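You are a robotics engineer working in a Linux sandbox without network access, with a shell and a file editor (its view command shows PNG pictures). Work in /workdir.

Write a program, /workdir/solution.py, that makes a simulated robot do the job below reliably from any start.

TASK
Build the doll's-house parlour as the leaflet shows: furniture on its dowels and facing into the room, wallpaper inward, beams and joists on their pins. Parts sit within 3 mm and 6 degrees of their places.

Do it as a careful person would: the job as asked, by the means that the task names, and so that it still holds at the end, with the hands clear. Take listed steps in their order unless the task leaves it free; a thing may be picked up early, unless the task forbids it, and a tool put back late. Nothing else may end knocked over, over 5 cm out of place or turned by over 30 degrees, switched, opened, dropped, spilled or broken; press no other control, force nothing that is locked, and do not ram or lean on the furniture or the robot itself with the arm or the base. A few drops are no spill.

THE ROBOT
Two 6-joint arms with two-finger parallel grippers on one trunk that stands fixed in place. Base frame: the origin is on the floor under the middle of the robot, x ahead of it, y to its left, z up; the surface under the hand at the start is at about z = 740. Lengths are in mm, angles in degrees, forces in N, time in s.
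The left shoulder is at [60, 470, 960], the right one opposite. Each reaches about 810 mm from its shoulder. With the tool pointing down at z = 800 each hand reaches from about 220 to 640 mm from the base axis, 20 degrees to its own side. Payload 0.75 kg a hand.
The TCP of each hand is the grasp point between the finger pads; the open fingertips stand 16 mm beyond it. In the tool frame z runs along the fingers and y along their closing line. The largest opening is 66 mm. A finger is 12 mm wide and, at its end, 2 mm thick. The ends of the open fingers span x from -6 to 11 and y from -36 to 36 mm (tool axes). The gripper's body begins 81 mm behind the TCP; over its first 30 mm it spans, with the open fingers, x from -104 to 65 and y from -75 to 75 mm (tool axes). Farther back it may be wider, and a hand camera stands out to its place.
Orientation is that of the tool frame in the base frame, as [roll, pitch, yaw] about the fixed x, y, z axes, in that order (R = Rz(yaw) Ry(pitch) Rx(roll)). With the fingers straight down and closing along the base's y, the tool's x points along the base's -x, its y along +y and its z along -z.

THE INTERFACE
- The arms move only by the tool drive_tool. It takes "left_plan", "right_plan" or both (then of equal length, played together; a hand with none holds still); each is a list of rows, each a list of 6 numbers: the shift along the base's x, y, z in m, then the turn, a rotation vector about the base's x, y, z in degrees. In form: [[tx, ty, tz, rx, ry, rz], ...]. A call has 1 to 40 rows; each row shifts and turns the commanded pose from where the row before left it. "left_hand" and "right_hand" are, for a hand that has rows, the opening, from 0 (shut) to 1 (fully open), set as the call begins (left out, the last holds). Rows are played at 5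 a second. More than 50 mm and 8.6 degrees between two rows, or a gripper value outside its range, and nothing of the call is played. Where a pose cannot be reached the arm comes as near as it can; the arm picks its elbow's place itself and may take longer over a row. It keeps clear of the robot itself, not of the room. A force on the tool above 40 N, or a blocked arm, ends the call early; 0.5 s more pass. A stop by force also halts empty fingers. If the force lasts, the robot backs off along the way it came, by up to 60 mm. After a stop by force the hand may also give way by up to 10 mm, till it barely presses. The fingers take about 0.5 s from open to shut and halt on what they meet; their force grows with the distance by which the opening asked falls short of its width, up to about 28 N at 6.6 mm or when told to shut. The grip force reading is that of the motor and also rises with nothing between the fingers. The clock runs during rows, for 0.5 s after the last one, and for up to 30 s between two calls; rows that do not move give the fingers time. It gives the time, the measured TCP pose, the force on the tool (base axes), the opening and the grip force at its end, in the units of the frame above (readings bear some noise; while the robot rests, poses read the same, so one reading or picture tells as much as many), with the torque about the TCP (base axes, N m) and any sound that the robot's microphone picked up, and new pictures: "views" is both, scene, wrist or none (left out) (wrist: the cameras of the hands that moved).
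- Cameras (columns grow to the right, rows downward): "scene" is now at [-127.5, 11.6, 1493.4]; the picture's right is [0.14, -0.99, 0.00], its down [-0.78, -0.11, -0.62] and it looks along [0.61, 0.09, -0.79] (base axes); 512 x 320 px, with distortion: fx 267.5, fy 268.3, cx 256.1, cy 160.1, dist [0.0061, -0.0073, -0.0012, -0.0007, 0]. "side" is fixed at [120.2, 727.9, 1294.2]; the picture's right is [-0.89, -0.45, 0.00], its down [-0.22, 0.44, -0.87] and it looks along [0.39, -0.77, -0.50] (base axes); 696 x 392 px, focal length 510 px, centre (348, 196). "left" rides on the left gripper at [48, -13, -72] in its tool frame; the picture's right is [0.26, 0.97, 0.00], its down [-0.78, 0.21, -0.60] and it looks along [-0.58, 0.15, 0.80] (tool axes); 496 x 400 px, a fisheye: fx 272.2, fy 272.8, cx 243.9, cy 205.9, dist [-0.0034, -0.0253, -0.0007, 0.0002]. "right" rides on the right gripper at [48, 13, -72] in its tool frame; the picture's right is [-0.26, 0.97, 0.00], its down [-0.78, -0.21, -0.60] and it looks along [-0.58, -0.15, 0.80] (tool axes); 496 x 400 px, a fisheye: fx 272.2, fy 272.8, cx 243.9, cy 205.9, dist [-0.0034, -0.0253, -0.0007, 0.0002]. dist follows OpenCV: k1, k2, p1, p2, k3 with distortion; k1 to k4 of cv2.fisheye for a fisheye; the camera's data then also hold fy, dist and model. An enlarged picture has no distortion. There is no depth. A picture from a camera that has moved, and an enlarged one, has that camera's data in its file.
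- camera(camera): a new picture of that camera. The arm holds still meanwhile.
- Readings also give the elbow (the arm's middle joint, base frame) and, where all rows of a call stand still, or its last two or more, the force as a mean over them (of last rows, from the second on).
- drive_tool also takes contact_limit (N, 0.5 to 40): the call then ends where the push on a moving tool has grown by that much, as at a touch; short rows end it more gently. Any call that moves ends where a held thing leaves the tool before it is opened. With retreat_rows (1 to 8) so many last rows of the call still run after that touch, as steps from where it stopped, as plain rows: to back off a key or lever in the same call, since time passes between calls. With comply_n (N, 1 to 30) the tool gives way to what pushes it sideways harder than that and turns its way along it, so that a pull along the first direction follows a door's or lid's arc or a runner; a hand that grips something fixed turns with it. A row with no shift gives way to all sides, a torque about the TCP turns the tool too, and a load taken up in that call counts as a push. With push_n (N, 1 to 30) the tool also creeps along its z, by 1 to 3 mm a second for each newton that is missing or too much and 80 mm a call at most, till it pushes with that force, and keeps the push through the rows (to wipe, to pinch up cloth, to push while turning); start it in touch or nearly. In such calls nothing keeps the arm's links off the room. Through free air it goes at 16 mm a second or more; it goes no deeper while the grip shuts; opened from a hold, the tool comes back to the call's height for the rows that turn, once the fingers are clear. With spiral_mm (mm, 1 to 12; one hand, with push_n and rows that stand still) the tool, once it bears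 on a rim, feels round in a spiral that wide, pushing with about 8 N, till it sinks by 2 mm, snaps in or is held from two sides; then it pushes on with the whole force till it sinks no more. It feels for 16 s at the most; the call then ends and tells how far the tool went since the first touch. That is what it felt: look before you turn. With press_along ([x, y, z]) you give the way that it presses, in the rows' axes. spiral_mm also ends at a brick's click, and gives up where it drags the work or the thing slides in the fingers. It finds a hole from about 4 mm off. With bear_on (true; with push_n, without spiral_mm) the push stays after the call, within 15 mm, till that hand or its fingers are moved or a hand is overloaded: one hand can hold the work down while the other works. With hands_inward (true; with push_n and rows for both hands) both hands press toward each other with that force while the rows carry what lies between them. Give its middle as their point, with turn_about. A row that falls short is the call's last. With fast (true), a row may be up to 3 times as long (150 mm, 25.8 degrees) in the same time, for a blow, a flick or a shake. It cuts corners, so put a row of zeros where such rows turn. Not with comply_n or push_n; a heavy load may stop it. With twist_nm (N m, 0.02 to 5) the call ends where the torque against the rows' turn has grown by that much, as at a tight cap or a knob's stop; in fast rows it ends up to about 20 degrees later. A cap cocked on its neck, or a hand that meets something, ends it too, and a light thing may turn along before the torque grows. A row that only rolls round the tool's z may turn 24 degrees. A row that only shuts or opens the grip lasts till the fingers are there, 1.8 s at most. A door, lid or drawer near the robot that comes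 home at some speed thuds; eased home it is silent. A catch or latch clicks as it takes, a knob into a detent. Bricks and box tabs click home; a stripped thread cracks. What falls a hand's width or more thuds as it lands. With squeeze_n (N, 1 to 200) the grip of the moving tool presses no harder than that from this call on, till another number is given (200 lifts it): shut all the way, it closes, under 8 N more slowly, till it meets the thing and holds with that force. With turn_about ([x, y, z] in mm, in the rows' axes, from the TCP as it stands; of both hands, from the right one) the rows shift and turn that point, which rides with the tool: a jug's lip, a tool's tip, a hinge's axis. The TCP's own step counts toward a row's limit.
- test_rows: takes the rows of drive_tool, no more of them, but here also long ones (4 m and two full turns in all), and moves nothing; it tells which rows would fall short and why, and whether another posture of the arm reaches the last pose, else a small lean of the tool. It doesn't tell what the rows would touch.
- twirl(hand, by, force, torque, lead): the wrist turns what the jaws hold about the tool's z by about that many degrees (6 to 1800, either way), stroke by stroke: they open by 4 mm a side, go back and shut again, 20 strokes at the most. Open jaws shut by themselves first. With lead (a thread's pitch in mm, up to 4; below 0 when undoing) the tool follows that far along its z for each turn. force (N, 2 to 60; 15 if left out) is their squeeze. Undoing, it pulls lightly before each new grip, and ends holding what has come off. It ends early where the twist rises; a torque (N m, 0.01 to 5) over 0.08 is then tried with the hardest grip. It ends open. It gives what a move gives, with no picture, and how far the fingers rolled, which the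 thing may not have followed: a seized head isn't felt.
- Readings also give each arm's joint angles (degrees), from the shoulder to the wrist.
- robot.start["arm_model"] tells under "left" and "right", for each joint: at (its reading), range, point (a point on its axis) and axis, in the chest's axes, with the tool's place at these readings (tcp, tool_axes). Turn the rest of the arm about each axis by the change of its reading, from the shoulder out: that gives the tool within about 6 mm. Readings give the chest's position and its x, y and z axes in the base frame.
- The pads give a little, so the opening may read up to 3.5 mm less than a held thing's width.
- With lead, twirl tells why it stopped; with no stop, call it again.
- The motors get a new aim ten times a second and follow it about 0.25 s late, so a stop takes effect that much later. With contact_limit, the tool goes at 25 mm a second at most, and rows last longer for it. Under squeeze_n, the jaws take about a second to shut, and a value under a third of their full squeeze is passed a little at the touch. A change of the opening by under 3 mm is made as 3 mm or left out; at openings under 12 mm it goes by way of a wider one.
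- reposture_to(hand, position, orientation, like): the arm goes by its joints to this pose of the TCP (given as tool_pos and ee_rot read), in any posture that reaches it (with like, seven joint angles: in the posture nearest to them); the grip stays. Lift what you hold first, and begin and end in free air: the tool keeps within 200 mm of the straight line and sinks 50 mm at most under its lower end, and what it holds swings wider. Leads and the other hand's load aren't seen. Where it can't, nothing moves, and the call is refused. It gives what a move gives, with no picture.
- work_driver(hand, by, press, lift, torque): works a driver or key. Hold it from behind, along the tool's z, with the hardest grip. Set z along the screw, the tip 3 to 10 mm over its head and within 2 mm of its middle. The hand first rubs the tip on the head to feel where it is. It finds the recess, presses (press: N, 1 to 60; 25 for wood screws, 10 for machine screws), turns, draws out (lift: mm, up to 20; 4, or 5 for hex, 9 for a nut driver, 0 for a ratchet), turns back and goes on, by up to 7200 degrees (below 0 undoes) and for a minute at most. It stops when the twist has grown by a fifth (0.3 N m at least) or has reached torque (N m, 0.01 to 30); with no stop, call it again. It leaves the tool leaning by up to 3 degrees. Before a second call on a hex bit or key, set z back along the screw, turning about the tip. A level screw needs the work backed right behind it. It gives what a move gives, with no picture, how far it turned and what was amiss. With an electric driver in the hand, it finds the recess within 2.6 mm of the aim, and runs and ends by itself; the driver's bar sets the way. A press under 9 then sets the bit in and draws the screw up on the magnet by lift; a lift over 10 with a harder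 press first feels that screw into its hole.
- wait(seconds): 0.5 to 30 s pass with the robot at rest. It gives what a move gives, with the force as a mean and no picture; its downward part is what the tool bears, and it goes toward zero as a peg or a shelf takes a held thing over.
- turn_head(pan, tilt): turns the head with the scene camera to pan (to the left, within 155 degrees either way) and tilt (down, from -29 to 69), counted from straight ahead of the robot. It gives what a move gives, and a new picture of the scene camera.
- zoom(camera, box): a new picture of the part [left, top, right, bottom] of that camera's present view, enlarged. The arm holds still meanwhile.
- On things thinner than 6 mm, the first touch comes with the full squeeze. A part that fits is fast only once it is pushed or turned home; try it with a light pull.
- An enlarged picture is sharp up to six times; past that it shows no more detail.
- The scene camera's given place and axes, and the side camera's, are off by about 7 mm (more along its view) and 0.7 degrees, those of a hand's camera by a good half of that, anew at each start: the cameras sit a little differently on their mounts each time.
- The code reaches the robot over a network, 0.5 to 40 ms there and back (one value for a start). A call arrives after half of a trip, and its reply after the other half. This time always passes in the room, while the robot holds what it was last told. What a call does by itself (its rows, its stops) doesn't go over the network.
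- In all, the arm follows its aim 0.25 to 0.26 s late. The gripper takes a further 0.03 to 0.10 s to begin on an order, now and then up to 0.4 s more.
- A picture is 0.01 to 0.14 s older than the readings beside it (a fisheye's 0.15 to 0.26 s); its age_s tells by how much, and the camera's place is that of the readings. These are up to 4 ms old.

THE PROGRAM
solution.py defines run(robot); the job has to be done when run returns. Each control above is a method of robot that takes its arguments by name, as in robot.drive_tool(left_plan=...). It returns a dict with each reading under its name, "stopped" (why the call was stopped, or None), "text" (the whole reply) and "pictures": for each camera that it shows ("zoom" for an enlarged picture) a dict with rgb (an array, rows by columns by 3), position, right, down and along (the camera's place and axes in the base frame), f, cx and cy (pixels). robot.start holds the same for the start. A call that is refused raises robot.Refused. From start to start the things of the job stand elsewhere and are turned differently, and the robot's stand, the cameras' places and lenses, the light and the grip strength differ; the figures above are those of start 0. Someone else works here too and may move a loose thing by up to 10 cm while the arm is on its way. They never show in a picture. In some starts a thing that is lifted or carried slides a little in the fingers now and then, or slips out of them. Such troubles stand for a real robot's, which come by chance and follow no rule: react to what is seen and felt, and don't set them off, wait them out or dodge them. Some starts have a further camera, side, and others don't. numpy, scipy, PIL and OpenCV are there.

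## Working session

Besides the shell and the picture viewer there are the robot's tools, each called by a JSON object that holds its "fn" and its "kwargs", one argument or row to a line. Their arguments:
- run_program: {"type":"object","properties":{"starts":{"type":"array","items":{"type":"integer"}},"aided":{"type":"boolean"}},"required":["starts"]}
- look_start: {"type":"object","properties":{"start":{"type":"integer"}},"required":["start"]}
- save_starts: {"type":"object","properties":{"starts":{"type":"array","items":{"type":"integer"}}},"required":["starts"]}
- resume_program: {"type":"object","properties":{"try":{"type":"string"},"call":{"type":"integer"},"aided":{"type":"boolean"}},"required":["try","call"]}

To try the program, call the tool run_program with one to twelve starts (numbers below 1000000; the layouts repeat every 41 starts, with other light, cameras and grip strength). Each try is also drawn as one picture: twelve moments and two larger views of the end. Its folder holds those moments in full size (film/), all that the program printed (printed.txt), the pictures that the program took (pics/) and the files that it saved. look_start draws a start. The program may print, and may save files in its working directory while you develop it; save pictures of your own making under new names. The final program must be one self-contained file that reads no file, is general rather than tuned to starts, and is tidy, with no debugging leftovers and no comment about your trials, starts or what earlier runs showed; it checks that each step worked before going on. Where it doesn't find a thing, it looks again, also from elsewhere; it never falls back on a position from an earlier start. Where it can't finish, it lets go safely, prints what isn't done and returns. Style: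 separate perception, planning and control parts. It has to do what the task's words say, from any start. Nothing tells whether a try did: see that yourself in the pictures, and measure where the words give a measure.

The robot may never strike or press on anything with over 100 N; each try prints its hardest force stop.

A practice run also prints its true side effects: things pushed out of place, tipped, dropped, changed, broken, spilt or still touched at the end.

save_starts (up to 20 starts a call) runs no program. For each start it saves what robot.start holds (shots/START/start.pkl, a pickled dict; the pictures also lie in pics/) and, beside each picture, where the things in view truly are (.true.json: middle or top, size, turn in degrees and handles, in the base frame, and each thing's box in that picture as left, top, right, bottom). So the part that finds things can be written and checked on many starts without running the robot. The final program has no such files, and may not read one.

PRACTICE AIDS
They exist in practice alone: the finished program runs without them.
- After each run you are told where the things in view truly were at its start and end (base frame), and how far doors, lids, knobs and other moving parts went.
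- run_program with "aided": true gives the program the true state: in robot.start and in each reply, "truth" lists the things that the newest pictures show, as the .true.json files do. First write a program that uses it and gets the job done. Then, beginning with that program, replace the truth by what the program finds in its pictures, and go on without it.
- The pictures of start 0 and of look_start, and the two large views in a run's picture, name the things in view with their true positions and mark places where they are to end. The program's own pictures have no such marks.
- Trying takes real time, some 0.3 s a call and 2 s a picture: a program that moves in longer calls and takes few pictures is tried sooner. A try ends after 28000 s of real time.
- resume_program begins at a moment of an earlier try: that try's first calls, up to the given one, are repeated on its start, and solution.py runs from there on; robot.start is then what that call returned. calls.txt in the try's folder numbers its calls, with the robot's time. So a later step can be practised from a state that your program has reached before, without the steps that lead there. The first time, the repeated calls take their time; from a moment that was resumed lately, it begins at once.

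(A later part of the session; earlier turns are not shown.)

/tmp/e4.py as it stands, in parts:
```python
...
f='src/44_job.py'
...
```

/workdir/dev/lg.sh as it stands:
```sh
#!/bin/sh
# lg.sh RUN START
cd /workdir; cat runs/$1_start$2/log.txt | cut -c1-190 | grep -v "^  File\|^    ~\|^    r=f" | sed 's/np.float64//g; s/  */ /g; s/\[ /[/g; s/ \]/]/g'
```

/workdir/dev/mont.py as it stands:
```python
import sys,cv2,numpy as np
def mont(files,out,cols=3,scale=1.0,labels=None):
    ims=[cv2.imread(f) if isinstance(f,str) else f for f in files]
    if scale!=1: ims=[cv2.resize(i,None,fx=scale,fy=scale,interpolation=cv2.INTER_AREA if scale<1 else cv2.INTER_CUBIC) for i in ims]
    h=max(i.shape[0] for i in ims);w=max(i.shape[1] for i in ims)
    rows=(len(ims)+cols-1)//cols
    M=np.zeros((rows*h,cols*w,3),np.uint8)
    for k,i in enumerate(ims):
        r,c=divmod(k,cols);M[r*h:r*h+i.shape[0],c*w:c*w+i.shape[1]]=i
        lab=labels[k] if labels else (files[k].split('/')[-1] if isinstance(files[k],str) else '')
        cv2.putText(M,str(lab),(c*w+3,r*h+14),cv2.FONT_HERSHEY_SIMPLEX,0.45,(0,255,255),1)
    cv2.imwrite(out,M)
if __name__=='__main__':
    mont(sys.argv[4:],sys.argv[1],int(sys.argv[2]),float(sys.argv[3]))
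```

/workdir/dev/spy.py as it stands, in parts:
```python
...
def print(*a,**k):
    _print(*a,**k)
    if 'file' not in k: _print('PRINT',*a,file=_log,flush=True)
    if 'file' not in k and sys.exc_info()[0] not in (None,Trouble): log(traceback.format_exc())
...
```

{"fn": "run_program", "kwargs": {
  "starts": [43,44,49,52,53,57,58,61,69,64,56,51],
  "aided": true
}}

```text
start 43: the program ran to its end; ended at 1260 s after 710 calls; force stops 0; side effects: none; picture: runs/038_start43/film.png
truly, at the start (base frame, mm): model fireplace middle [585.0, -152.0, 776.0], turned -24.0 degrees; model dresser middle [304.0, -490.0, 749.0], turned -179.0 degrees; model longcase clock middle [368.0, -382.0, 792.0], turned -90.0 degrees; round model table middle [339.0, -206.0, 766.0], turned 51.0 degrees; model armchair middle [396.0, -453.0, 762.0], turned 161.0 degrees; slotted corner post middle [315.0, 320.0, 819.0], turned -90.0 degrees; slotted corner post middle [315.0, 268.0, 819.0], turned -90.0 degrees; slotted corner post middle [315.0, 216.0, 819.0], turned -90.0 degrees; slotted corner post middle [315.0, 164.0, 819.0], turned -90.0 degrees; long wall panel middle [556.0, 242.0, 804.0], turned -90.0 degrees; window wall panel middle [487.0, 242.0, 804.0], turned -90.0 degrees; door wall panel middle [413.0, 242.0, 804.0], turned -90.0 degrees; long ceiling beam middle [562.0, -305.0, 767.0], turned -90.0 degrees; pale ceiling joist middle [466.0, -306.0, 762.0], turned -90.0 degrees; long ceiling beam middle [514.0, -305.0, 767.0], turned -90.0 degrees; pale ceiling joist middle [423.0, -305.0, 762.0], turned -90.0 degrees
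truly, at the end (base frame, mm): model fireplace middle [511.0, -29.0, 794.0], turned -90.0 degrees; model dresser middle [511.0, 32.0, 807.0], turned -88.0 degrees; model longcase clock middle [512.0, -92.0, 810.0], turned -91.0 degrees; round model table middle [441.0, 2.0, 784.0], turned -143.0 degrees; model armchair middle [446.0, -71.0, 790.0], turned -124.0 degrees; slotted corner post middle [524.0, 71.0, 823.0], turned -90.0 degrees; slotted corner post middle [393.0, 70.0, 823.0], turned -90.0 degrees; slotted corner post middle [394.0, -130.0, 823.0], turned -90.0 degrees; slotted corner post middle [525.0, -129.0, 823.0], turned -90.0 degrees; long wall panel middle [523.0, -29.0, 822.0], turned -90.0 degrees; window wall panel middle [458.0, 71.0, 822.0], turned 0.0 degrees; door wall panel middle [459.0, -129.0, 822.0], turned -180.0 degrees; long ceiling beam middle [524.0, -29.0, 887.0], turned -90.0 degrees; pale ceiling joist middle [459.0, 7.0, 892.0], turned -180.0 degrees; long ceiling beam middle [394.0, -29.0, 887.0], turned -90.0 degrees; pale ceiling joist middle [460.0, -65.0, 892.0], turned -180.0 degrees
[] c710 cpu 271 wall 1820

start 44: the program ran to its end; ended at 1308 s after 739 calls; force stops 0; side effects: none; picture: runs/038_start44/film.png
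truly, at the start (base frame, mm): model fireplace middle [310.0, -231.0, 776.0], turned 38.0 degrees; model dresser middle [426.0, -526.0, 789.0], turned -2.0 degrees; model longcase clock middle [368.0, -482.0, 792.0], turned -90.0 degrees; round model table middle [280.0, -145.0, 766.0], turned -117.0 degrees; model armchair middle [342.0, -546.0, 768.0], turned -108.0 degrees; slotted corner post middle [315.0, 220.0, 819.0], turned -90.0 degrees; slotted corner post middle [315.0, 168.0, 819.0], turned -90.0 degrees; slotted corner post middle [315.0, 116.0, 819.0], turned -90.0 degrees; slotted corner post middle [315.0, 64.0, 819.0], turned -90.0 degrees; long wall panel middle [556.0, 142.0, 804.0], turned -90.0 degrees; window wall panel middle [487.0, 142.0, 804.0], turned -90.0 degrees; door wall panel middle [413.0, 142.0, 804.0], turned -90.0 degrees; long ceiling beam middle [562.0, -405.0, 767.0], turned -90.0 degrees; pale ceiling joist middle [466.0, -406.0, 762.0], turned -90.0 degrees; long ceiling beam middle [514.0, -405.0, 767.0], turned -90.0 degrees; pale ceiling joist middle [423.0, -405.0, 762.0], turned -90.0 degrees
truly, at the end (base frame, mm): model fireplace middle [511.0, -131.0, 794.0], turned -90.0 degrees; model dresser middle [511.0, -69.0, 807.0], turned -90.0 degrees; model longcase clock middle [512.0, -193.0, 810.0], turned -88.0 degrees; round model table middle [441.0, -98.0, 784.0], turned -79.0 degrees; model armchair middle [445.0, -172.0, 790.0], turned -125.0 degrees; slotted corner post middle [394.0, -31.0, 823.0], turned -90.0 degrees; slotted corner post middle [394.0, -231.0, 823.0], turned -90.0 degrees; slotted corner post middle [524.0, -231.0, 823.0], turned -90.0 degrees; slotted corner post middle [524.0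, -30.0, 823.0], turned 0.0 degrees; long wall panel middle [524.0, -131.0, 822.0], turned -90.0 degrees; window wall panel middle [459.0, -31.0, 822.0], turned 0.0 degrees; door wall panel middle [458.0, -231.0, 822.0], turned 180.0 degrees; long ceiling beam middle [524.0, -131.0, 887.0], turned 90.0 degrees; pale ceiling joist middle [459.0, -167.0, 892.0], turned 0.0 degrees; long ceiling beam middle [394.0, -131.0, 887.0], turned -90.0 degrees; pale ceiling joist middle [459.0, -94.0, 892.0], turned -180.0 degrees
At the window wall: the window wall does not show in the left hand
At the beam: stopped in row 4 (right hand): the held thing left the tool; the commanded pose is now the measured one
[] c739 cpu 277 wall 1891

start 49: the program ran to its end; ended at 1393 s after 801 calls; force stops 0; side effects: none; picture: runs/038_start49/film.png
truly, at the start (base frame, mm): model fireplace middle [309.0, -52.0, 776.0], turned -136.0 degrees; model dresser middle [304.0, -440.0, 763.0], turned -88.0 degrees; model longcase clock middle [368.0, -332.0, 792.0], turned -90.0 degrees; round model table middle [283.0, -196.0, 766.0], turned 46.0 degrees; model armchair middle [369.0, -410.0, 762.0], turned 131.0 degrees; slotted corner post middle [315.0, 370.0, 819.0], turned -90.0 degrees; slotted corner post middle [315.0, 318.0, 819.0], turned -90.0 degrees; slotted corner post middle [315.0, 266.0, 819.0], turned -90.0 degrees; slotted corner post middle [315.0, 214.0, 819.0], turned -90.0 degrees; long wall panel middle [556.0, 292.0, 804.0], turned -90.0 degrees; window wall panel middle [487.0, 292.0, 804.0], turned -90.0 degrees; door wall panel middle [413.0, 292.0, 804.0], turned -90.0 degrees; long ceiling beam middle [562.0, -255.0, 767.0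], turned -90.0 degrees; pale ceiling joist middle [466.0, -256.0, 762.0], turned -90.0 degrees; long ceiling beam middle [514.0, -255.0, 767.0], turned -90.0 degrees; pale ceiling joist middle [424.0, -255.0, 762.0], turned -90.0 degrees
truly, at the end (base frame, mm): model fireplace middle [512.0, 20.0, 794.0], turned -90.0 degrees; model dresser middle [512.0, 80.0, 807.0], turned -90.0 degrees; model longcase clock middle [513.0, -43.0, 810.0], turned -92.0 degrees; round model table middle [442.0, 51.0, 784.0], turned -149.0 degrees; model armchair middle [446.0, -22.0, 790.0], turned -125.0 degrees; slotted corner post middle [526.0, -80.0, 823.0], turned -90.0 degrees; slotted corner post middle [395.0, 120.0, 823.0], turned -179.0 degrees; slotted corner post middle [395.0, -80.0, 823.0], turned 91.0 degrees; slotted corner post middle [525.0, 120.0, 823.0], turned 90.0 degrees; long wall panel middle [524.0, 20.0, 822.0], turned -90.0 degrees; window wall panel middle [461.0, 120.0, 822.0], turned 0.0 degrees; door wall panel middle [461.0, -81.0, 822.0], turned 180.0 degrees; long ceiling beam middle [395.0, 20.0, 887.0], turned -90.0 degrees; pale ceiling joist middle [460.0, 56.0, 892.0], turned -180.0 degrees; long ceiling beam middle [525.0, 20.0, 887.0], turned -90.0 degrees; pale ceiling joist middle [461.0, -16.0, 892.0], turned -180.0 degrees
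At the clock: the clock is not where it was
At the post: the post has shifted in the fingers
[] c801 cpu 285 wall 1954

start 52: the program ran to its end; ended at 1482 s after 814 calls; force stops 0; side effects: none; picture: runs/038_start52/film.png
truly, at the start (base frame, mm): model fireplace middle [705.0, -249.0, 766.0], turned 95.0 degrees; model dresser middle [441.0, -492.0, 749.0], turned -165.0 degrees; model longcase clock middle [468.0, -382.0, 792.0], turned -90.0 degrees; round model table middle [355.0, -195.0, 758.0], turned 96.0 degrees; model armchair middle [522.0, -425.0, 772.0], turned 124.0 degrees; slotted corner post middle [415.0, 320.0, 819.0], turned -90.0 degrees; slotted corner post middle [415.0, 268.0, 819.0], turned -90.0 degrees; slotted corner post middle [415.0, 216.0, 819.0], turned -90.0 degrees; slotted corner post middle [415.0, 164.0, 819.0], turned -90.0 degrees; long wall panel middle [656.0, 242.0, 804.0], turned -90.0 degrees; window wall panel middle [587.0, 242.0, 804.0], turned -90.0 degrees; door wall panel middle [513.0, 242.0, 804.0], turned -90.0 degrees; long ceiling beam middle [662.0, -305.0, 767.0], turned -90.0 degrees; pale ceiling joist middle [566.0, -306.0, 762.0], turned -90.0 degrees; long ceiling beam middle [614.0, -305.0, 767.0], turned -90.0 degrees; pale ceiling joist middle [524.0, -305.0, 762.0], turned -90.0 degrees
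truly, at the end (base frame, mm): model fireplace middle [611.0, -30.0, 794.0], turned -90.0 degrees; model dresser middle [610.0, 31.0, 807.0], turned -90.0 degrees; model longcase clock middle [612.0, -93.0, 810.0], turned -89.0 degrees; round model table middle [541.0, 2.0, 784.0], turned -42.0 degrees; model armchair middle [545.0, -72.0, 790.0], turned -125.0 degrees; slotted corner post middle [494.0, -130.0, 823.0], turned 90.0 degrees; slotted corner post middle [493.0, 70.0, 823.0], turned 90.0 degrees; slotted corner post middle [624.0, -130.0, 823.0], turned -90.0 degrees; slotted corner post middle [624.0, 70.0, 823.0], turned 90.0 degrees; long wall panel middle [623.0, -31.0, 822.0], turned -90.0 degrees; window wall panel middle [558.0, 70.0, 822.0], turned 0.0 degrees; door wall panel middle [558.0, -130.0, 822.0], turned 180.0 degrees; long ceiling beam middle [494.0, -30.0, 887.0], turned -90.0 degrees; pale ceiling joist middle [559.0, 6.0, 892.0], turned -180.0 degrees; long ceiling beam middle [624.0, -30.0, 887.0], turned -90.0 degrees; pale ceiling joist middle [559.0, -66.0, 892.0], turned 0.0 degrees
At the table: the table has shifted in the fingers
[] c814 cpu 314 wall 2173

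start 53: the program ran to its end; ended at 1497 s after 865 calls; force stops 0; side effects: none; picture: runs/038_start53/film.png
truly, at the start (base frame, mm): model fireplace middle [434.0, -155.0, 776.0], turned 19.0 degrees; model dresser middle [479.0, -277.0, 789.0], turned 21.0 degrees; model longcase clock middle [468.0, -332.0, 792.0], turned -90.0 degrees; round model table middle [405.0, -94.0, 766.0], turned -110.0 degrees; model armchair middle [385.0, -401.0, 767.0], turned -72.0 degrees; slotted corner post middle [415.0, 370.0, 819.0], turned -90.0 degrees; slotted corner post middle [415.0, 318.0, 819.0], turned -90.0 degrees; slotted corner post middle [415.0, 266.0, 819.0], turned -90.0 degrees; slotted corner post middle [415.0, 214.0, 819.0], turned -90.0 degrees; long wall panel middle [656.0, 292.0, 804.0], turned -90.0 degrees; window wall panel middle [587.0, 292.0, 804.0], turned -90.0 degrees; door wall panel middle [513.0, 292.0, 804.0], turned -90.0 degrees; long ceiling beam middle [662.0, -255.0, 767.0], turned -90.0 degrees; pale ceiling joist middle [566.0, -256.0, 762.0], turned -90.0 degrees; long ceiling beam middle [614.0, -255.0, 767.0], turned -90.0 degrees; pale ceiling joist middle [523.0, -255.0, 762.0], turned -90.0 degrees
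truly, at the end (base frame, mm): model fireplace middle [613.0, 21.0, 794.0], turned -90.0 degrees; model dresser middle [612.0, 82.0, 807.0], turned -91.0 degrees; model longcase clock middle [614.0, -42.0, 810.0], turned -90.0 degrees; round model table middle [543.0, 52.0, 784.0], turned -109.0 degrees; model armchair middle [547.0, -21.0, 790.0], turned -125.0 degrees; slotted corner post middle [496.0, -79.0, 823.0], turned 90.0 degrees; slotted corner post middle [495.0, 121.0, 823.0], turned -90.0 degrees; slotted corner post middle [626.0, -79.0, 823.0], turned -180.0 degrees; slotted corner post middle [626.0, 121.0, 823.0], turned 90.0 degrees; long wall panel middle [625.0, 21.0, 822.0], turned -90.0 degrees; window wall panel middle [560.0, 121.0, 822.0], turned 0.0 degrees; door wall panel middle [560.0, -79.0, 822.0], turned 180.0 degrees; long ceiling beam middle [496.0, 21.0, 887.0], turned -90.0 degrees; pale ceiling joist middle [561.0, 56.0, 892.0], turned 0.0 degrees; long ceiling beam middle [626.0, 21.0, 887.0], turned -90.0 degrees; pale ceiling joist middle [561.0, -15.0, 892.0], turned 180.0 degrees
At the long wall: the long wall has been moved
[] c865 cpu 282 wall 2196

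start 57: the program ran to its end; ended at 1391 s after 806 calls; force stops 0; side effects: none; picture: runs/038_start57/film.png
truly, at the start (base frame, mm): model fireplace middle [382.0, -37.0, 776.0], turned 141.0 degrees; model dresser middle [520.0, -458.0, 779.0], turned -58.0 degrees; model longcase clock middle [468.0, -382.0, 792.0], turned -90.0 degrees; round model table middle [373.0, -193.0, 766.0], turned 145.0 degrees; model armchair middle [421.0, -410.0, 772.0], turned -118.0 degrees; slotted corner post middle [415.0, 320.0, 819.0], turned -90.0 degrees; slotted corner post middle [415.0, 268.0, 819.0], turned -90.0 degrees; slotted corner post middle [415.0, 216.0, 819.0], turned -90.0 degrees; slotted corner post middle [415.0, 164.0, 819.0], turned -90.0 degrees; long wall panel middle [656.0, 242.0, 804.0], turned -90.0 degrees; window wall panel middle [587.0, 242.0, 804.0], turned -90.0 degrees; door wall panel middle [513.0, 242.0, 804.0], turned -90.0 degrees; long ceiling beam middle [662.0, -305.0, 767.0], turned -90.0 degrees; pale ceiling joist middle [566.0, -306.0, 762.0], turned -90.0 degrees; long ceiling beam middle [614.0, -305.0, 767.0], turned -90.0 degrees; pale ceiling joist middle [524.0, -305.0, 762.0], turned -90.0 degrees
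truly, at the end (base frame, mm): model fireplace middle [612.0, -29.0, 794.0], turned -90.0 degrees; model dresser middle [611.0, 32.0, 807.0], turned -90.0 degrees; model longcase clock middle [613.0, -92.0, 810.0], turned -89.0 degrees; round model table middle [542.0, 2.0, 784.0], turned 65.0 degrees; model armchair middle [546.0, -71.0, 790.0], turned -124.0 degrees; slotted corner post middle [624.0, 71.0, 823.0], turned -90.0 degrees; slotted corner post middle [495.0, -130.0, 823.0], turned -89.0 degrees; slotted corner post middle [494.0, 70.0, 823.0], turned 90.0 degrees; slotted corner post middle [625.0, -129.0, 823.0], turned -90.0 degrees; long wall panel middle [624.0, -30.0, 822.0], turned -90.0 degrees; window wall panel middle [558.0, 70.0, 822.0], turned 0.0 degrees; door wall panel middle [560.0, -130.0, 822.0], turned -180.0 degrees; long ceiling beam middle [625.0, -29.0, 887.0], turned -90.0 degrees; pale ceiling joist middle [560.0, -65.0, 892.0], turned 0.0 degrees; long ceiling beam middle [495.0, -30.0, 887.0], turned 90.0 degrees; pale ceiling joist middle [560.0, 7.0, 892.0], turned -180.0 degrees
[] c806 cpu 263 wall 2091

start 58: the program ran to its end; ended at 1390 s after 801 calls; force stops 0; side effects: none; picture: runs/038_start58/film.png
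truly, at the start (base frame, mm): model fireplace middle [400.0, -151.0, 776.0], turned -61.0 degrees; model dresser middle [502.0, -582.0, 749.0], turned -21.0 degrees; model longcase clock middle [468.0, -482.0, 792.0], turned -90.0 degrees; round model table middle [419.0, -322.0, 766.0], turned -23.0 degrees; model armchair middle [441.0, -566.0, 762.0], turned 62.0 degrees; slotted corner post middle [415.0, 220.0, 819.0], turned -90.0 degrees; slotted corner post middle [415.0, 168.0, 819.0], turned -90.0 degrees; slotted corner post middle [415.0, 116.0, 819.0], turned -90.0 degrees; slotted corner post middle [415.0, 64.0, 819.0], turned -90.0 degrees; long wall panel middle [656.0, 142.0, 804.0], turned -90.0 degrees; window wall panel middle [587.0, 142.0, 804.0], turned -90.0 degrees; door wall panel middle [513.0, 142.0, 804.0], turned -90.0 degrees; long ceiling beam middle [662.0, -405.0, 767.0], turned -90.0 degrees; pale ceiling joist middle [566.0, -406.0, 762.0], turned -90.0 degrees; long ceiling beam middle [614.0, -405.0, 767.0], turned -90.0 degrees; pale ceiling joist middle [523.0, -405.0, 762.0], turned -90.0 degrees
truly, at the end (base frame, mm): model fireplace middle [610.0, -130.0, 794.0], turned -90.0 degrees; model dresser middle [610.0, -70.0, 807.0], turned -90.0 degrees; model longcase clock middle [612.0, -193.0, 810.0], turned -90.0 degrees; round model table middle [540.0, -98.0, 784.0], turned -37.0 degrees; model armchair middle [544.0, -173.0, 790.0], turned -125.0 degrees; slotted corner post middle [493.0, -30.0, 823.0], turned -90.0 degrees; slotted corner post middle [494.0, -230.0, 823.0], turned -178.0 degrees; slotted corner post middle [624.0, -230.0, 823.0], turned -90.0 degrees; slotted corner post middle [623.0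, -30.0, 823.0], turned -180.0 degrees; long wall panel middle [623.0, -130.0, 822.0], turned -90.0 degrees; window wall panel middle [558.0, -31.0, 822.0], turned 0.0 degrees; door wall panel middle [558.0, -230.0, 822.0], turned 180.0 degrees; long ceiling beam middle [623.0, -130.0, 887.0], turned -90.0 degrees; pale ceiling joist middle [558.0, -94.0, 892.0], turned 0.0 degrees; long ceiling beam middle [494.0, -130.0, 887.0], turned -90.0 degrees; pale ceiling joist middle [559.0, -166.0, 892.0], turned 0.0 degrees
[] c801 cpu 255 wall 1988

start 61: the program ran to its end; ended at 1362 s after 777 calls; force stops 0; side effects: none; picture: runs/038_start61/film.png
truly, at the start (base frame, mm): model fireplace middle [345.0, -1.0, 776.0], turned 170.0 degrees; model dresser middle [423.0, -214.0, 789.0], turned -144.0 degrees; model longcase clock middle [418.0, -332.0, 792.0], turned -90.0 degrees; round model table middle [355.0, -165.0, 766.0], turned 170.0 degrees; model armchair middle [364.0, -405.0, 766.0], turned 16.0 degrees; slotted corner post middle [365.0, 370.0, 819.0], turned -90.0 degrees; slotted corner post middle [365.0, 318.0, 819.0], turned -90.0 degrees; slotted corner post middle [365.0, 266.0, 819.0], turned -90.0 degrees; slotted corner post middle [365.0, 214.0, 819.0], turned -90.0 degrees; long wall panel middle [606.0, 292.0, 804.0], turned -90.0 degrees; window wall panel middle [537.0, 292.0, 804.0], turned -90.0 degrees; door wall panel middle [463.0, 292.0, 804.0], turned -90.0 degrees; long ceiling beam middle [612.0, -255.0, 767.0], turned -90.0 degrees; pale ceiling joist middle [516.0, -256.0, 762.0], turned -90.0 degrees; long ceiling beam middle [564.0, -255.0, 767.0], turned -90.0 degrees; pale ceiling joist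 middle [473.0, -255.0, 762.0], turned -90.0 degrees
truly, at the end (base frame, mm): model fireplace middle [562.0, 19.0, 794.0], turned -90.0 degrees; model dresser middle [562.0, 80.0, 807.0], turned -90.0 degrees; model longcase clock middle [562.0, -44.0, 810.0], turned -88.0 degrees; round model table middle [492.0, 51.0, 784.0], turned 131.0 degrees; model armchair middle [495.0, -22.0, 790.0], turned -125.0 degrees; slotted corner post middle [444.0, -80.0, 823.0], turned 89.0 degrees; slotted corner post middle [445.0, 120.0, 823.0], turned 90.0 degrees; slotted corner post middle [574.0, -81.0, 823.0], turned 179.0 degrees; slotted corner post middle [575.0, 119.0, 823.0], turned 90.0 degrees; long wall panel middle [574.0, 19.0, 822.0], turned -90.0 degrees; window wall panel middle [510.0, 120.0, 822.0], turned 0.0 degrees; door wall panel middle [509.0, -80.0, 822.0], turned 180.0 degrees; long ceiling beam middle [445.0, 20.0, 887.0], turned -90.0 degrees; pale ceiling joist middle [510.0, 56.0, 893.0], turned 0.0 degrees; long ceiling beam middle [575.0, 19.0, 888.0], turned -90.0 degrees; pale ceiling joist middle [509.0, -17.0, 892.0], turned 180.0 degrees
At the table: the table has been moved
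At the beam: the beam lies otherwise than was thought
[] c777 cpu 269 wall 1873

start 69: the program ran to its end; ended at 1235 s after 705 calls; force stops 0; side effects: none; picture: runs/038_start69/film.png
truly, at the start (base frame, mm): model fireplace middle [330.0, -169.0, 776.0], turned 173.0 degrees; model dresser middle [480.0, -475.0, 789.0], turned 151.0 degrees; model longcase clock middle [418.0, -432.0, 792.0], turned -90.0 degrees; round model table middle [362.0, -257.0, 766.0], turned 71.0 degrees; model armchair middle [361.0, -505.0, 762.0], turned -77.0 degrees; slotted corner post middle [365.0, 270.0, 819.0], turned -90.0 degrees; slotted corner post middle [365.0, 218.0, 819.0], turned -90.0 degrees; slotted corner post middle [365.0, 166.0, 819.0], turned -90.0 degrees; slotted corner post middle [365.0, 114.0, 819.0], turned -90.0 degrees; long wall panel middle [606.0, 192.0, 804.0], turned -90.0 degrees; window wall panel middle [537.0, 192.0, 804.0], turned -90.0 degrees; door wall panel middle [463.0, 192.0, 804.0], turned -90.0 degrees; long ceiling beam middle [612.0, -355.0, 767.0], turned -90.0 degrees; pale ceiling joist middle [516.0, -356.0, 762.0], turned -90.0 degrees; long ceiling beam middle [567.0, -322.0, 767.0], turned -93.0 degrees; pale ceiling joist middle [473.0, -355.0, 762.0], turned -90.0 degrees
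truly, at the end (base frame, mm): model fireplace middle [562.0, -80.0, 794.0], turned -91.0 degrees; model dresser middle [562.0, -19.0, 807.0], turned -90.0 degrees; model longcase clock middle [562.0, -144.0, 810.0], turned -92.0 degrees; round model table middle [492.0, -48.0, 784.0], turned 47.0 degrees; model armchair middle [496.0, -122.0, 790.0], turned -125.0 degrees; slotted corner post middle [575.0, 20.0, 823.0], turned 0.0 degrees; slotted corner post middle [445.0, 20.0, 823.0], turned -90.0 degrees; slotted corner post middle [444.0, -180.0, 823.0], turned -90.0 degrees; slotted corner post middle [574.0, -181.0, 823.0], turned -90.0 degrees; long wall panel middle [574.0, -80.0, 822.0], turned -90.0 degrees; window wall panel middle [510.0, 20.0, 822.0], turned 0.0 degrees; door wall panel middle [510.0, -181.0, 822.0], turned 180.0 degrees; long ceiling beam middle [445.0, -80.0, 887.0], turned -90.0 degrees; pale ceiling joist middle [510.0, -44.0, 892.0], turned 180.0 degrees; long ceiling beam middle [575.0, -80.0, 887.0], turned -90.0 degrees; pale ceiling joist middle [510.0, -116.0, 892.0], turned 0.0 degrees
[] c705 cpu 255 wall 1779

start 64: the program ran to its end; ended at 1537 s after 919 calls; force stops 0; side effects: none; picture: runs/038_start64/film.png
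truly, at the start (base frame, mm): model fireplace middle [355.0, -51.0, 776.0], turned 0.0 degrees; model dresser middle [444.0, -277.0, 789.0], turned 86.0 degrees; model longcase clock middle [418.0, -332.0, 792.0], turned -90.0 degrees; round model table middle [348.0, -144.0, 766.0], turned -113.0 degrees; model armchair middle [419.0, -428.0, 762.0], turned -9.0 degrees; slotted corner post middle [365.0, 370.0, 819.0], turned -90.0 degrees; slotted corner post middle [365.0, 318.0, 819.0], turned -90.0 degrees; slotted corner post middle [365.0, 266.0, 819.0], turned -90.0 degrees; slotted corner post middle [365.0, 214.0, 819.0], turned -90.0 degrees; long wall panel middle [606.0, 292.0, 804.0], turned -90.0 degrees; window wall panel middle [537.0, 292.0, 804.0], turned -90.0 degrees; door wall panel middle [463.0, 292.0, 804.0], turned -90.0 degrees; long ceiling beam middle [612.0, -255.0, 767.0], turned -90.0 degrees; pale ceiling joist middle [516.0, -256.0, 762.0], turned -90.0 degrees; long ceiling beam middle [564.0, -255.0, 767.0], turned -90.0 degrees; pale ceiling joist middle [473.0, -255.0, 762.0], turned -90.0 degrees
truly, at the end (base frame, mm): model fireplace middle [562.0, 20.0, 794.0], turned -90.0 degrees; model dresser middle [562.0, 81.0, 807.0], turned -91.0 degrees; model longcase clock middle [563.0, -43.0, 810.0], turned -90.0 degrees; round model table middle [492.0, 51.0, 784.0], turned -144.0 degrees; model armchair middle [496.0, -22.0, 790.0], turned -125.0 degrees; slotted corner post middle [444.0, -81.0, 823.0], turned 90.0 degrees; slotted corner post middle [445.0, 119.0, 823.0], turned 90.0 degrees; slotted corner post middle [575.0, -81.0, 823.0], turned 180.0 degrees; slotted corner post middle [575.0, 120.0, 823.0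], turned 90.0 degrees; long wall panel middle [574.0, 20.0, 822.0], turned -90.0 degrees; window wall panel middle [510.0, 120.0, 822.0], turned 0.0 degrees; door wall panel middle [509.0, -81.0, 822.0], turned -180.0 degrees; long ceiling beam middle [445.0, 19.0, 887.0], turned -90.0 degrees; pale ceiling joist middle [510.0, 55.0, 892.0], turned 0.0 degrees; long ceiling beam middle [575.0, 19.0, 887.0], turned -90.0 degrees; pale ceiling joist middle [510.0, -16.0, 892.0], turned 180.0 degrees
At the armchair: stopped in row 6 (right hand): the held thing left the tool; the commanded pose is now the measured one
At the long wall: the long wall has shifted in the fingers
At the long wall: the long wall has shifted in the fingers
At the long wall: the long wall has shifted in the fingers
At the beam: stopped in row 9 (right hand): the held thing left the tool; the commanded pose is now the measured one
[] c919 cpu 293 wall 2141

start 56: the program ran to its end; ended at 354 s after 265 calls; force stops 0; side effects: none; picture: runs/038_start56/film.png
truly, at the start (base frame, mm): model fireplace middle [433.0, -143.0, 776.0], turned 121.0 degrees; model dresser middle [482.0, -313.0, 789.0], turned -131.0 degrees; model longcase clock middle [468.0, -432.0, 792.0], turned -90.0 degrees; round model table middle [388.0, -217.0, 766.0], turned -85.0 degrees; model armchair middle [384.0, -389.0, 772.0], turned -76.0 degrees; slotted corner post middle [415.0, 270.0, 819.0], turned -90.0 degrees; slotted corner post middle [415.0, 218.0, 819.0], turned -90.0 degrees; slotted corner post middle [415.0, 166.0, 819.0], turned -90.0 degrees; slotted corner post middle [415.0, 114.0, 819.0], turned -90.0 degrees; long wall panel middle [656.0, 192.0, 804.0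], turned -90.0 degrees; window wall panel middle [587.0, 192.0, 804.0], turned -90.0 degrees; door wall panel middle [513.0, 192.0, 804.0], turned -90.0 degrees; long ceiling beam middle [662.0, -355.0, 767.0], turned -90.0 degrees; pale ceiling joist middle [566.0, -356.0, 762.0], turned -90.0 degrees; long ceiling beam middle [614.0, -355.0, 767.0], turned -90.0 degrees; pale ceiling joist middle [524.0, -355.0, 762.0], turned -90.0 degrees
truly, at the end (base frame, mm): model fireplace middle [611.0, -79.0, 794.0], turned -90.0 degrees; model dresser middle [686.0, -18.0, 760.0], turned -90.0 degrees; model longcase clock middle [468.0, -431.0, 792.0], turned -90.0 degrees; round model table middle [388.0, -216.0, 766.0], turned -85.0 degrees; model armchair middle [383.0, -388.0, 772.0], turned -76.0 degrees; slotted corner post middle [414.0, 271.0, 819.0], turned -90.0 degrees; slotted corner post middle [414.0, 219.0, 819.0], turned -90.0 degrees; slotted corner post middle [414.0, 167.0, 819.0], turned -90.0 degrees; slotted corner post middle [414.0, 115.0, 819.0], turned -90.0 degrees; long wall panel middle [657.0, 193.0, 804.0], turned -90.0 degrees; window wall panel middle [588.0, 193.0, 804.0], turned -90.0 degrees; door wall panel middle [511.0, 193.0, 804.0], turned -90.0 degrees; long ceiling beam middle [661.0, -354.0, 767.0], turned -90.0 degrees; pale ceiling joist middle [565.0, -354.0, 762.0], turned -90.0 degrees; long ceiling beam middle [613.0, -354.0, 767.0], turned -90.0 degrees; pale ceiling joist middle [522.0, -354.0, 762.0], turned -90.0 degrees
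At the dresser: the dresser is not where it was
At the dresser: no way to bring a dresser to its place
At the dresser: no way to bring a dresser to its place
At the dresser: no way to bring a dresser to its place
At the dresser: no way to bring a dresser to its place
At the dresser: no way to bring a dresser to its place
At the dresser: no way to bring a dresser to its place
At the dresser: no way to bring a dresser to its place
At the dresser: no way to bring a dresser to its place
At the dresser: no way to bring a dresser to its place
At the dresser: no way to bring a dresser to its place
At the dresser: no way to bring a dresser to its place
At the dresser: no way to bring a dresser to its place
At the dresser: no way to bring a dresser to its place
At the dresser: no way to bring a dresser to its place
At the dresser: no way to bring a dresser to its place
At the dresser: no way to bring a dresser to its place
At the dresser: no way to bring a dresser to its place
At the dresser: no way to bring a dresser to its place
At the dresser: no way to bring a dresser to its place
['dresser', 'clock', 'table', 'armchair', 'post', 'post', 'post', 'post', 'long wall', 'window wall', 'door wall', 'beam', 'beam', 'joist', 'joist'] c265 cpu 108 wall 641

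start 51: the program ran to its end; ended at 1492 s after 835 calls; force stops 0; side effects: none; picture: runs/038_start51/film.png
truly, at the start (base frame, mm): model fireplace middle [429.0, 7.0, 776.0], turned 147.0 degrees; model dresser middle [458.0, -424.0, 779.0], turned -180.0 degrees; model longcase clock middle [468.0, -332.0, 792.0], turned -90.0 degrees; round model table middle [399.0, -108.0, 766.0], turned 152.0 degrees; model armchair middle [425.0, -318.0, 772.0], turned -117.0 degrees; slotted corner post middle [415.0, 370.0, 819.0], turned -90.0 degrees; slotted corner post middle [415.0, 318.0, 819.0], turned -90.0 degrees; slotted corner post middle [415.0, 266.0, 819.0], turned -90.0 degrees; slotted corner post middle [415.0, 214.0, 819.0], turned -90.0 degrees; long wall panel middle [656.0, 292.0, 804.0], turned -90.0 degrees; window wall panel middle [587.0, 292.0, 804.0], turned -90.0 degrees; door wall panel middle [513.0, 292.0, 804.0], turned -90.0 degrees; long ceiling beam middle [662.0, -255.0, 767.0], turned -90.0 degrees; pale ceiling joist middle [566.0, -256.0, 762.0], turned -90.0 degrees; long ceiling beam middle [614.0, -255.0, 767.0], turned -90.0 degrees; pale ceiling joist middle [523.0, -255.0, 762.0], turned -90.0 degrees
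truly, at the end (base frame, mm): model fireplace middle [612.0, 21.0, 794.0], turned -90.0 degrees; model dresser middle [612.0, 82.0, 807.0], turned -90.0 degrees; model longcase clock middle [613.0, -42.0, 810.0], turned -90.0 degrees; round model table middle [542.0, 52.0, 784.0], turned 130.0 degrees; model armchair middle [546.0, -21.0, 790.0], turned -124.0 degrees; slotted corner post middle [495.0, -79.0, 823.0], turned 90.0 degrees; slotted corner post middle [495.0, 121.0, 823.0], turned 0.0 degrees; slotted corner post middle [625.0, -80.0, 823.0], turned -180.0 degrees; slotted corner post middle [625.0, 121.0, 823.0], turned 90.0 degrees; long wall panel middle [624.0, 20.0, 822.0], turned -90.0 degrees; window wall panel middle [559.0, 121.0, 822.0], turned 0.0 degrees; door wall panel middle [559.0, -79.0, 822.0], turned -180.0 degrees; long ceiling beam middle [625.0, 21.0, 887.0], turned -90.0 degrees; pale ceiling joist middle [560.0, 56.0, 892.0], turned 0.0 degrees; long ceiling beam middle [494.0, 20.0, 887.0], turned -90.0 degrees; pale ceiling joist middle [560.0, -16.0, 892.0], turned -180.0 degrees
At the beam: stopped in row 10 (right hand): the held thing left the tool; the commanded pose is now the measured one
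[] c835 cpu 280 wall 2158
```

```bash
cd /workdir; dev/lg.sh 038 56 | awk '/PART dresser/{f=1} f' | cut -c1-175 | head -100
```

```text
PART dresser c70 cpu 30 wall 189
 plan dresser 5.5 ['r w47 at[0 4 64] tilt40 az-29'] 10.4s
 route r 13 rows clear [40 40 40 40 40 40 40 40 40 40 40 19 11] 0.1s
 look r [-2.26 -0.43 -1.51 -0.36 0.37 0.44] sd [0.5 0.47 0.35 0.09 0.11 0.06]
 travel r err [-0.78 0.44 -0.6 0.12 -0.11 0.09] q [40. 21. 118. -62. 40. -66.] t 129 c73
 fit#27 dresser free d [-0.2 -0.1 -0. 0.1 0.1 0.1] ('sh 0.77 b219', [99]) at [-78.5 -233. -0.1] lean 0.0 yaw -131.6 ERR [-0.5 -0.3 0.4] tilt 0/0 yaw -132/-131
 glide r by [12.4 -6.2 -14.7] err [-1. 0.4 -1.2 -0.2 0.4 0.] F [-0. 0. -1.] op 61.0
 fit#28 dresser free d [-0. -0.1 -0. 0. 0.1 0.1] ('sh 0.67 b165', [76]) at [-78.5 -233.1 -0.1] lean 0.1 yaw -131.5 ERR [-0.5 -0.4 0.4] tilt 0/0 yaw -132/-131
 glide r by [8.9 -4.6 -9.6] err [0.8 -1.2 -0.7 -0.1 -0.1 -0.2] F [2. 1. -0.] op 61.0
 fit#29 dresser free d [0.3 -0.1 -0. -0. -0.3 0.2] ('sh 0.92 b222', [74]) at [-78.2 -233.2 -0.1] lean 0.2 yaw -131.4 ERR [-0.3 -0.4 0.4] tilt 0/0 yaw -131/-131
 open r 0 -> 45.8 grip 32.9 F [1. -0. 0.]
 open r 0 -> 45.8 grip 32.4 F [1. 1. -0.]
 closed right 47.2 45.8 c78
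 glide r by [-2.3 1.2 31.1] err [1.5 1.3 1.3 0.3 -0.6 0.1] F [1. 0. -0.] op 45.8
 fit#30 dresser held d [0.3 -0. 0.3 -0. 0. 0.1] ('sh 0.89 b179', [63]) at [-78.3 -230.9 32.4] lean 0.8 yaw -131.6 ERR [-0.8 -0.3 -1.1] tilt 1/1 yaw -132/-131
 plan dresser 4.4 ['r w47 at[0 5 64] tilt41 az-28'] 0.3s
 fit dresser [52. 61. 18.] c80
 route r 15 rows clear [40 40 40 40 40 40 40 40 40 21 10 8 8 9 10] 0.1s
 look r [0.69 -0.04 0.05 0.32 -0.07 0.12] sd [0.46 0.34 0.23 0.07 0.1 0.04]
 travel r err [1.18 0.49 0.41 0.11 -0.23 0.19] q [45. 64. 32. -27. 49. -139.] t 145 c82
 look r [-1.07 -0.86 2.58 -0.06 0.16 -0.06] sd [0.37 0.27 0.19 0.07 0.1 0.04]
 fit#31 dresser held d [-0.9 0.2 -0.5 0.2 0.4 0.3] ('sh 0.83 b162', [51, 23]) at [51.3 60.9 40.] lean 0.4 yaw -89.6 ERR [-0.5 -0.5 2.4] tilt 0/0 yaw -90/-90
 rec1 dresser BAD 
 route l 12 rows clear [40 40 40 40 40 40 40 40 40 40 40 39] 0.0s
 travel l err [-1.55 -1.62 3.53 0.16 -0.24 -0.34] q [22. 55. 41. 44. 71. -68.] t 150 c84
 look r [-0.09 0.11 -1.88 -0.04 0.14 0.04] sd [0.34 0.27 0.17 0.08 0.09 0.04]
 look l [0.6 1.33 0.48 0.01 0.07 -0.11] sd [0.5 0.27 0.45 0.08 0.09 0.08]
 fit#32 dresser held d [0.7 0. 0.3 0. -0.3 -0.1] ('sh 0.74 b220', [49, 21, 40]) at [51.9 60.9 37.4] lean 0.2 yaw -89.5 ERR [-0.1 -0.4 -0.2] tilt 0/0 yaw -89/-90
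 glide r by [0.1 0.3 -7.9] err [0.8 -0.2 6.2 0.2 -0.1 -0.] F [-3. -4. -0.] op 45.8
 look r [-0.24 -0.13 -2.91 -0.13 0.1 0.04] sd [0.32 0.26 0.17 0.07 0.08 0.04]
 fit#33 dresser held d [0.5 0.2 2.2 0.7 -0.2 0.1] ('sh 0.72 b195', [55, 15, 39]) at [53.1 61. 35.] lean 0.8 yaw -89.9 ERR [-0. -0.8 -1.6] tilt 1/0 yaw -90/-90
 glide r by [-0.9 0.9 -6.5] err [0.1 -1.2 -4.4 -0.4 0. 0.1] F [5. 5. -2.] op 45.8
 glide r by [-0.1 1.2 4.4] err [0. -0.8 4.2 0.1 -0.2 -0.] F [-3. -3. 0.] op 45.8
 glide r by [-0. 0.8 -10.2] err [-0.3 -0.2 -3.5 -0.2 0.3 0.] F [3. 4. -0.] op 45.8
 ENGAGE dresser True [-0.58 -0.37 1.03 -0.17 0.27 0.03] e0 c93
 glide r by [0.3 0.2 -1.] err [0.7 -0.5 6. 0.1 -0.1 -0.3] F [-5. -6. 0.] op 45.8
 fit#34 dresser held d [-1.3 -0.6 0.4 -0.9 1. -0.2] ('sh 0.72 b149', [33, 12, 38]) at [52.2 61.3 24.8] lean 0.9 yaw -90.4 ERR [0.7 0.4 -0.7] tilt 1/1 yaw -90/-91
 CIRCLE (0.8, 3) from [0.19 0.29 1.] to [-0.02 0.64 -5.99]
 glide r by [0.1 -0.7 0.2] err [0. 0.4 0.4 0.1 0. -0.1] F [1. 2. -0.] op 45.8
 fit#35 dresser held d [0.3 0. -1.1 0. -0.4 0.2] ('sh 0.73 b178', [56, 15, 35]) at [52.3 61.2 18.4] lean 0.3 yaw -89.9 ERR [0.2 -0.1 -0.2] tilt 0/0 yaw -90/-90
 LOWER dresser True [0.34 0.2 0.37 0.03 -0.27 0.12] c102
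 open r 54.2 -> 53.8 grip 0.1 F [4. 2. 0.]
 glide r by [-23.2 -5.2 31.] err [-0.8 1.3 -5. -0.2 0.1 0.1] F [-0. 0. -1.] op 53.8
 fit#36 dresser free d [0. 0. 0. 0. 0. 0.] ('sh 0.21 b-184', [27, 18, 9]) at [52. 61. 18.] lean 0.0 yaw -90.0 ERR [-71. -1.2 44.4] tilt 0/111 yaw -90/-90
 rec2 dresser ABSENT
PRINT At the dresser: the dresser is not where it was
REVIEW c107
 KIT True moved [0.04 0.03 0.] at [0.04 -0.21 -0.] F 0 0 c108
 route l 12 rows clear [40 40 40 40 40 40 40 40 40 40 40 40] 0.0s
 route r 16 rows clear [40 40 40 40 40 40 40 40 40 40 40 40 40 40 40 40] 0.0s
 fit#37 dresser free d [-108.8 0.5 30.9 -45.2 -0.3 -174.2] ('sh 0.74 b142', [71]) at [81.4 61.4 29.8] lean 110.3 yaw -89.9 ERR [-4.6 -0.8 3.1] tilt 110/111 yaw -90/-90
 SEARCH dresser (array([118.4, 61.4, 16.1]), 'lean 110 yaw -90') c119
PART dresser c119 cpu 57 wall 323
 plan dresser None 2.8s
PRINT At the dresser: no way to bring a dresser to its place
REVIEW c119
 KIT True moved [-0.03 -0.03 -0.01] at [0.01 -0.23 -0.01] F 0 0 c120
PART dresser c123 cpu 59 wall 329
 plan dresser None 1.3s
PRINT At the dresser: no way to bring a dresser to its place
REVIEW c123
 KIT True moved [-0. 0. -0.] at [0.01 -0.23 -0.01] F 0 0 c124
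PART dresser c127 cpu 60 wall 334
 plan dresser None 2.3s
PRINT At the dresser: no way to bring a dresser to its place
REVIEW c127
 KIT True moved [0. -0. -0.] at [0.02 -0.23 -0.01] F 0 0 c128
PART dresser c131 cpu 61 wall 339
 plan dresser None 1.3s
PRINT At the dresser: no way to bring a dresser to its place
REVIEW c131
 KIT True moved [0. 0. 0.] at [0.02 -0.23 -0.01] F 0 0 c132
PART dresser c135 cpu 62 wall 343
 plan dresser None 1.2s
PRINT At the dresser: no way to bring a dresser to its place
REVIEW c135
 KIT True moved [-0. 0. -0.] at [0.01 -0.23 -0.01] F 0 0 c136
PART dresser c139 cpu 63 wall 347
 plan dresser None 2.6s
PRINT At the dresser: no way to bring a dresser to its place
REVIEW c139
 KIT True moved [0. -0. 0.] at [0.02 -0.23 -0.01] F 0 0 c140
PART dresser c143 cpu 65 wall 352
 plan dresser None 0.9s
PRINT At the dresser: no way to bring a dresser to its place
REVIEW c143
 KIT True moved [0. -0. 0.] at [0.02 -0.23 -0.01] F 0 0 c144
PART dresser c147 cpu 66 wall 356
 plan dresser None 1.1s
PRINT At the dresser: no way to bring a dresser to its place
REVIEW c147
 KIT True moved [-0. 0. -0.] at [0.02 -0.23 -0.01] F 0 0 c148
PART dresser c151 cpu 67 wall 359
 plan dresser None 1.1s
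PRINT At the dresser: no way to bring a dresser to its place
REVIEW c151
 KIT True moved [-0. -0.01 -0.] at [0.01 -0.24 -0.01] F 0 0 c152
SLIDE MAT 59.92244176854513 c155
 route l 10 rows clear [40 40 40 40 40 30 27 23 22 23] 0.0s
 travel l err [2.4 1.79 -1.01 0.12 0.09 0.33] q [3. 28. 118. 61. 49. 51.] t 220 c156
```

```bash
cd /workdir/runs/038_start56/pics; python3 - <<'E'
import glob,json
fs=sorted(glob.glob('*.png'));print([f for f in fs if 100<int(f[:3])<140])
E
sed -n '95,110p' ../calls.txt; f=$(ls | grep .png | awk -F_ '$1>=116 && $1<=130'); python3 /workdir/dev/mont.py /workdir/v/a.png 4 0.9 $f
```

```text
['102_right.png', '103_zoom.png', '105_right.png', '106_zoom.png', '107_left.png', '108_right.png', '110_zoom.png', '111_left.png', '117_right.png', '118_zoom.png', '119_left.png', '122_right.png', '123_zoom.png', '124_left.png', '128_right.png', '129_left.png', '130_zoom.png', '131_zoom.png', '135_zoom.png', '136_zoom.png', '137_zoom.png', '138_zoom.png', '139_zoom.png']
95 160.9 s camera
96 161.0 s zoom
97 161.1 s camera
98 166.3 s drive_tool
99 168.2 s drive_tool
100 168.2 s camera
101 168.3 s zoom
102 168.4 s camera
103 170.1 s drive_tool
104 171.4 s drive_tool
105 174.1 s drive_tool
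106 174.2 s camera
107 174.3 s zoom
108 174.9 s zoom
109 178.7 s drive_tool
110 186.3 s drive_tool
```

View /workdir/v/a.png

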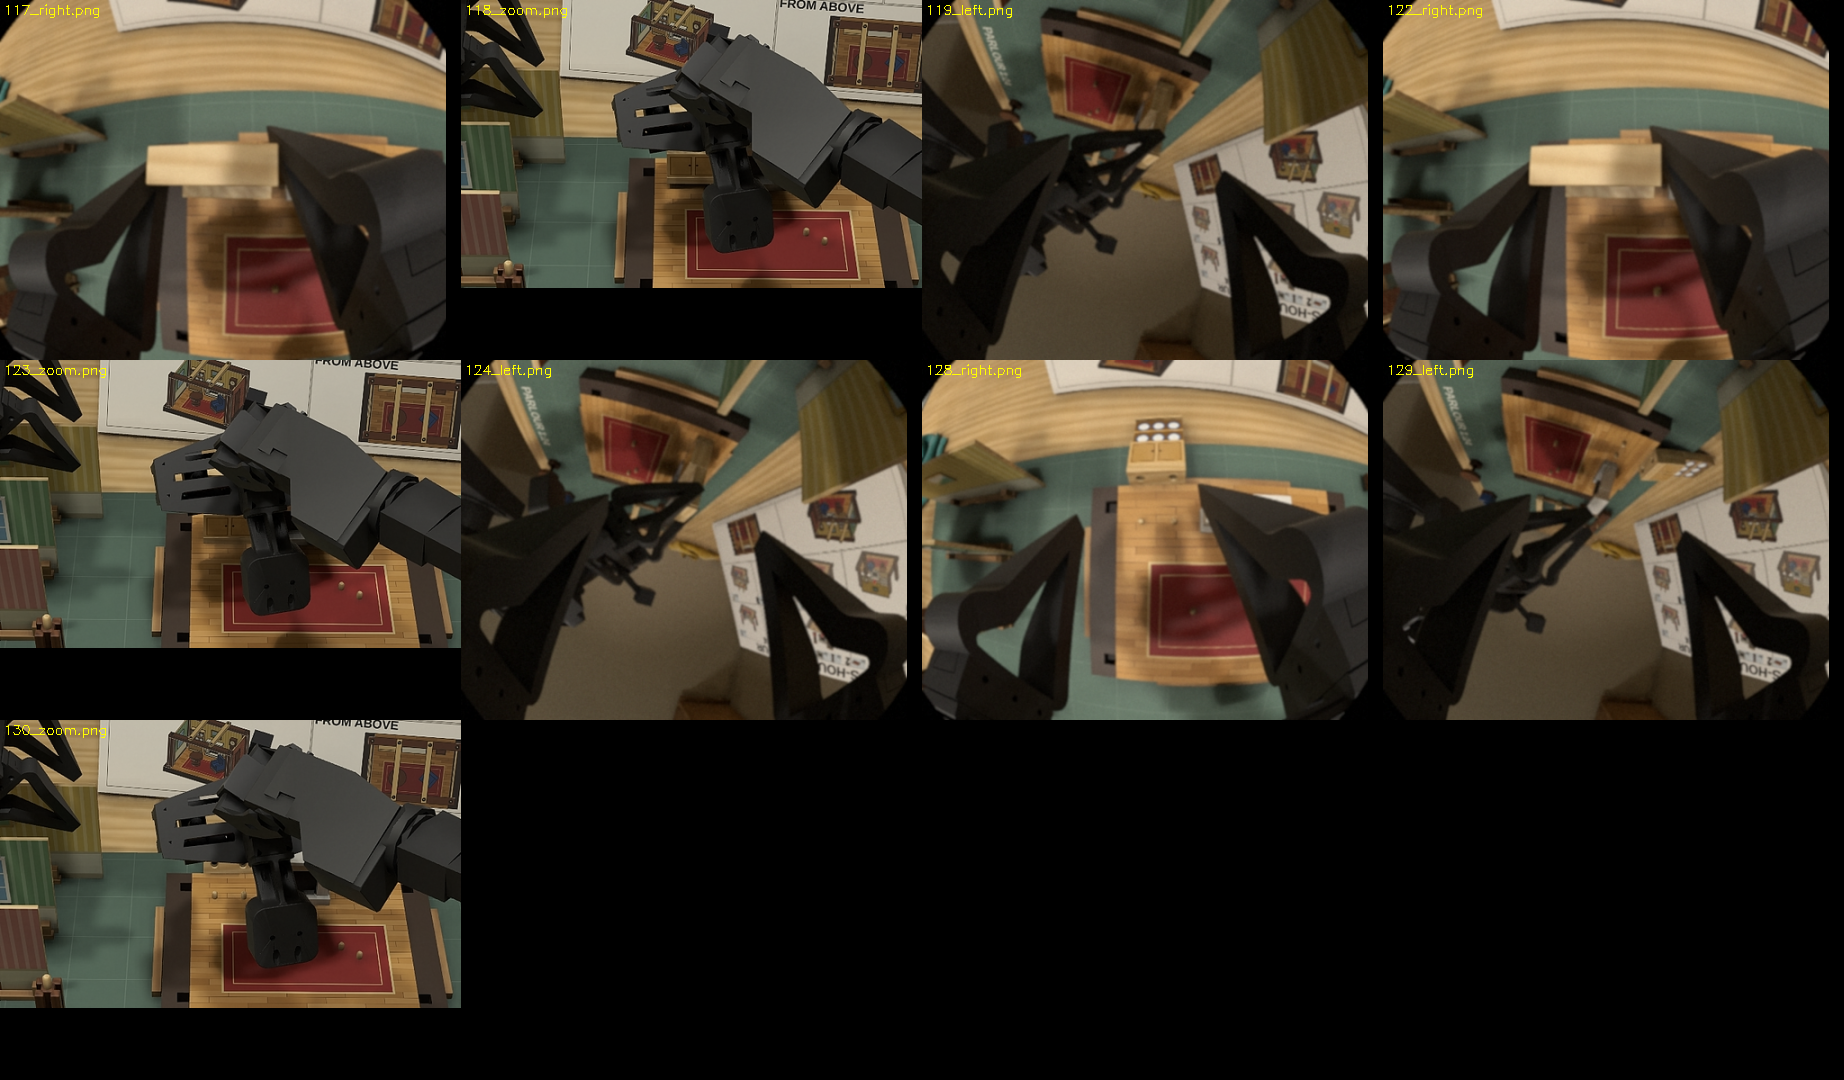

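```bash
cd /workdir; cat > solution.py <<'E'
def run(robot):
    def show(r): print(r['time'],r['right_tool_pos'],r['right_ee_rot'],r['right_joint angles'],r['right_contact_force'],r['right_opening'])
    show(robot.start)
    robot.camera(camera='right');robot.camera(camera='left')
    show(robot.wait(seconds=1));robot.camera(camera='right');robot.camera(camera='left')
E
cat runs/038_start56/pics/122_right.json; echo; cat runs/038_start56/pics/128_right.json
```

```text
{"position": [594.1, -25.8, 926.4], "right": [0.0764, -0.983, -0.1665], "down": [-0.9934, -0.0609, -0.0966], "along": [0.0848, 0.1729, -0.9813], "f": 272.2, "cx": 243.9, "cy": 205.9, "fy": 272.8, "dist": [-0.0034, -0.0253, -0.0007, 0.0002], "model": "fisheye", "age_s": 0.215}
{"position": [571.1, -28.4, 960.0], "right": [0.0772, -0.9827, -0.1687], "down": [-0.9931, -0.0609, -0.1], "along": [0.088, 0.1753, -0.9806], "f": 272.2, "cx": 243.9, "cy": 205.9, "fy": 272.8, "dist": [-0.0034, -0.0253, -0.0007, 0.0002], "model": "fisheye", "age_s": 0.203}
```

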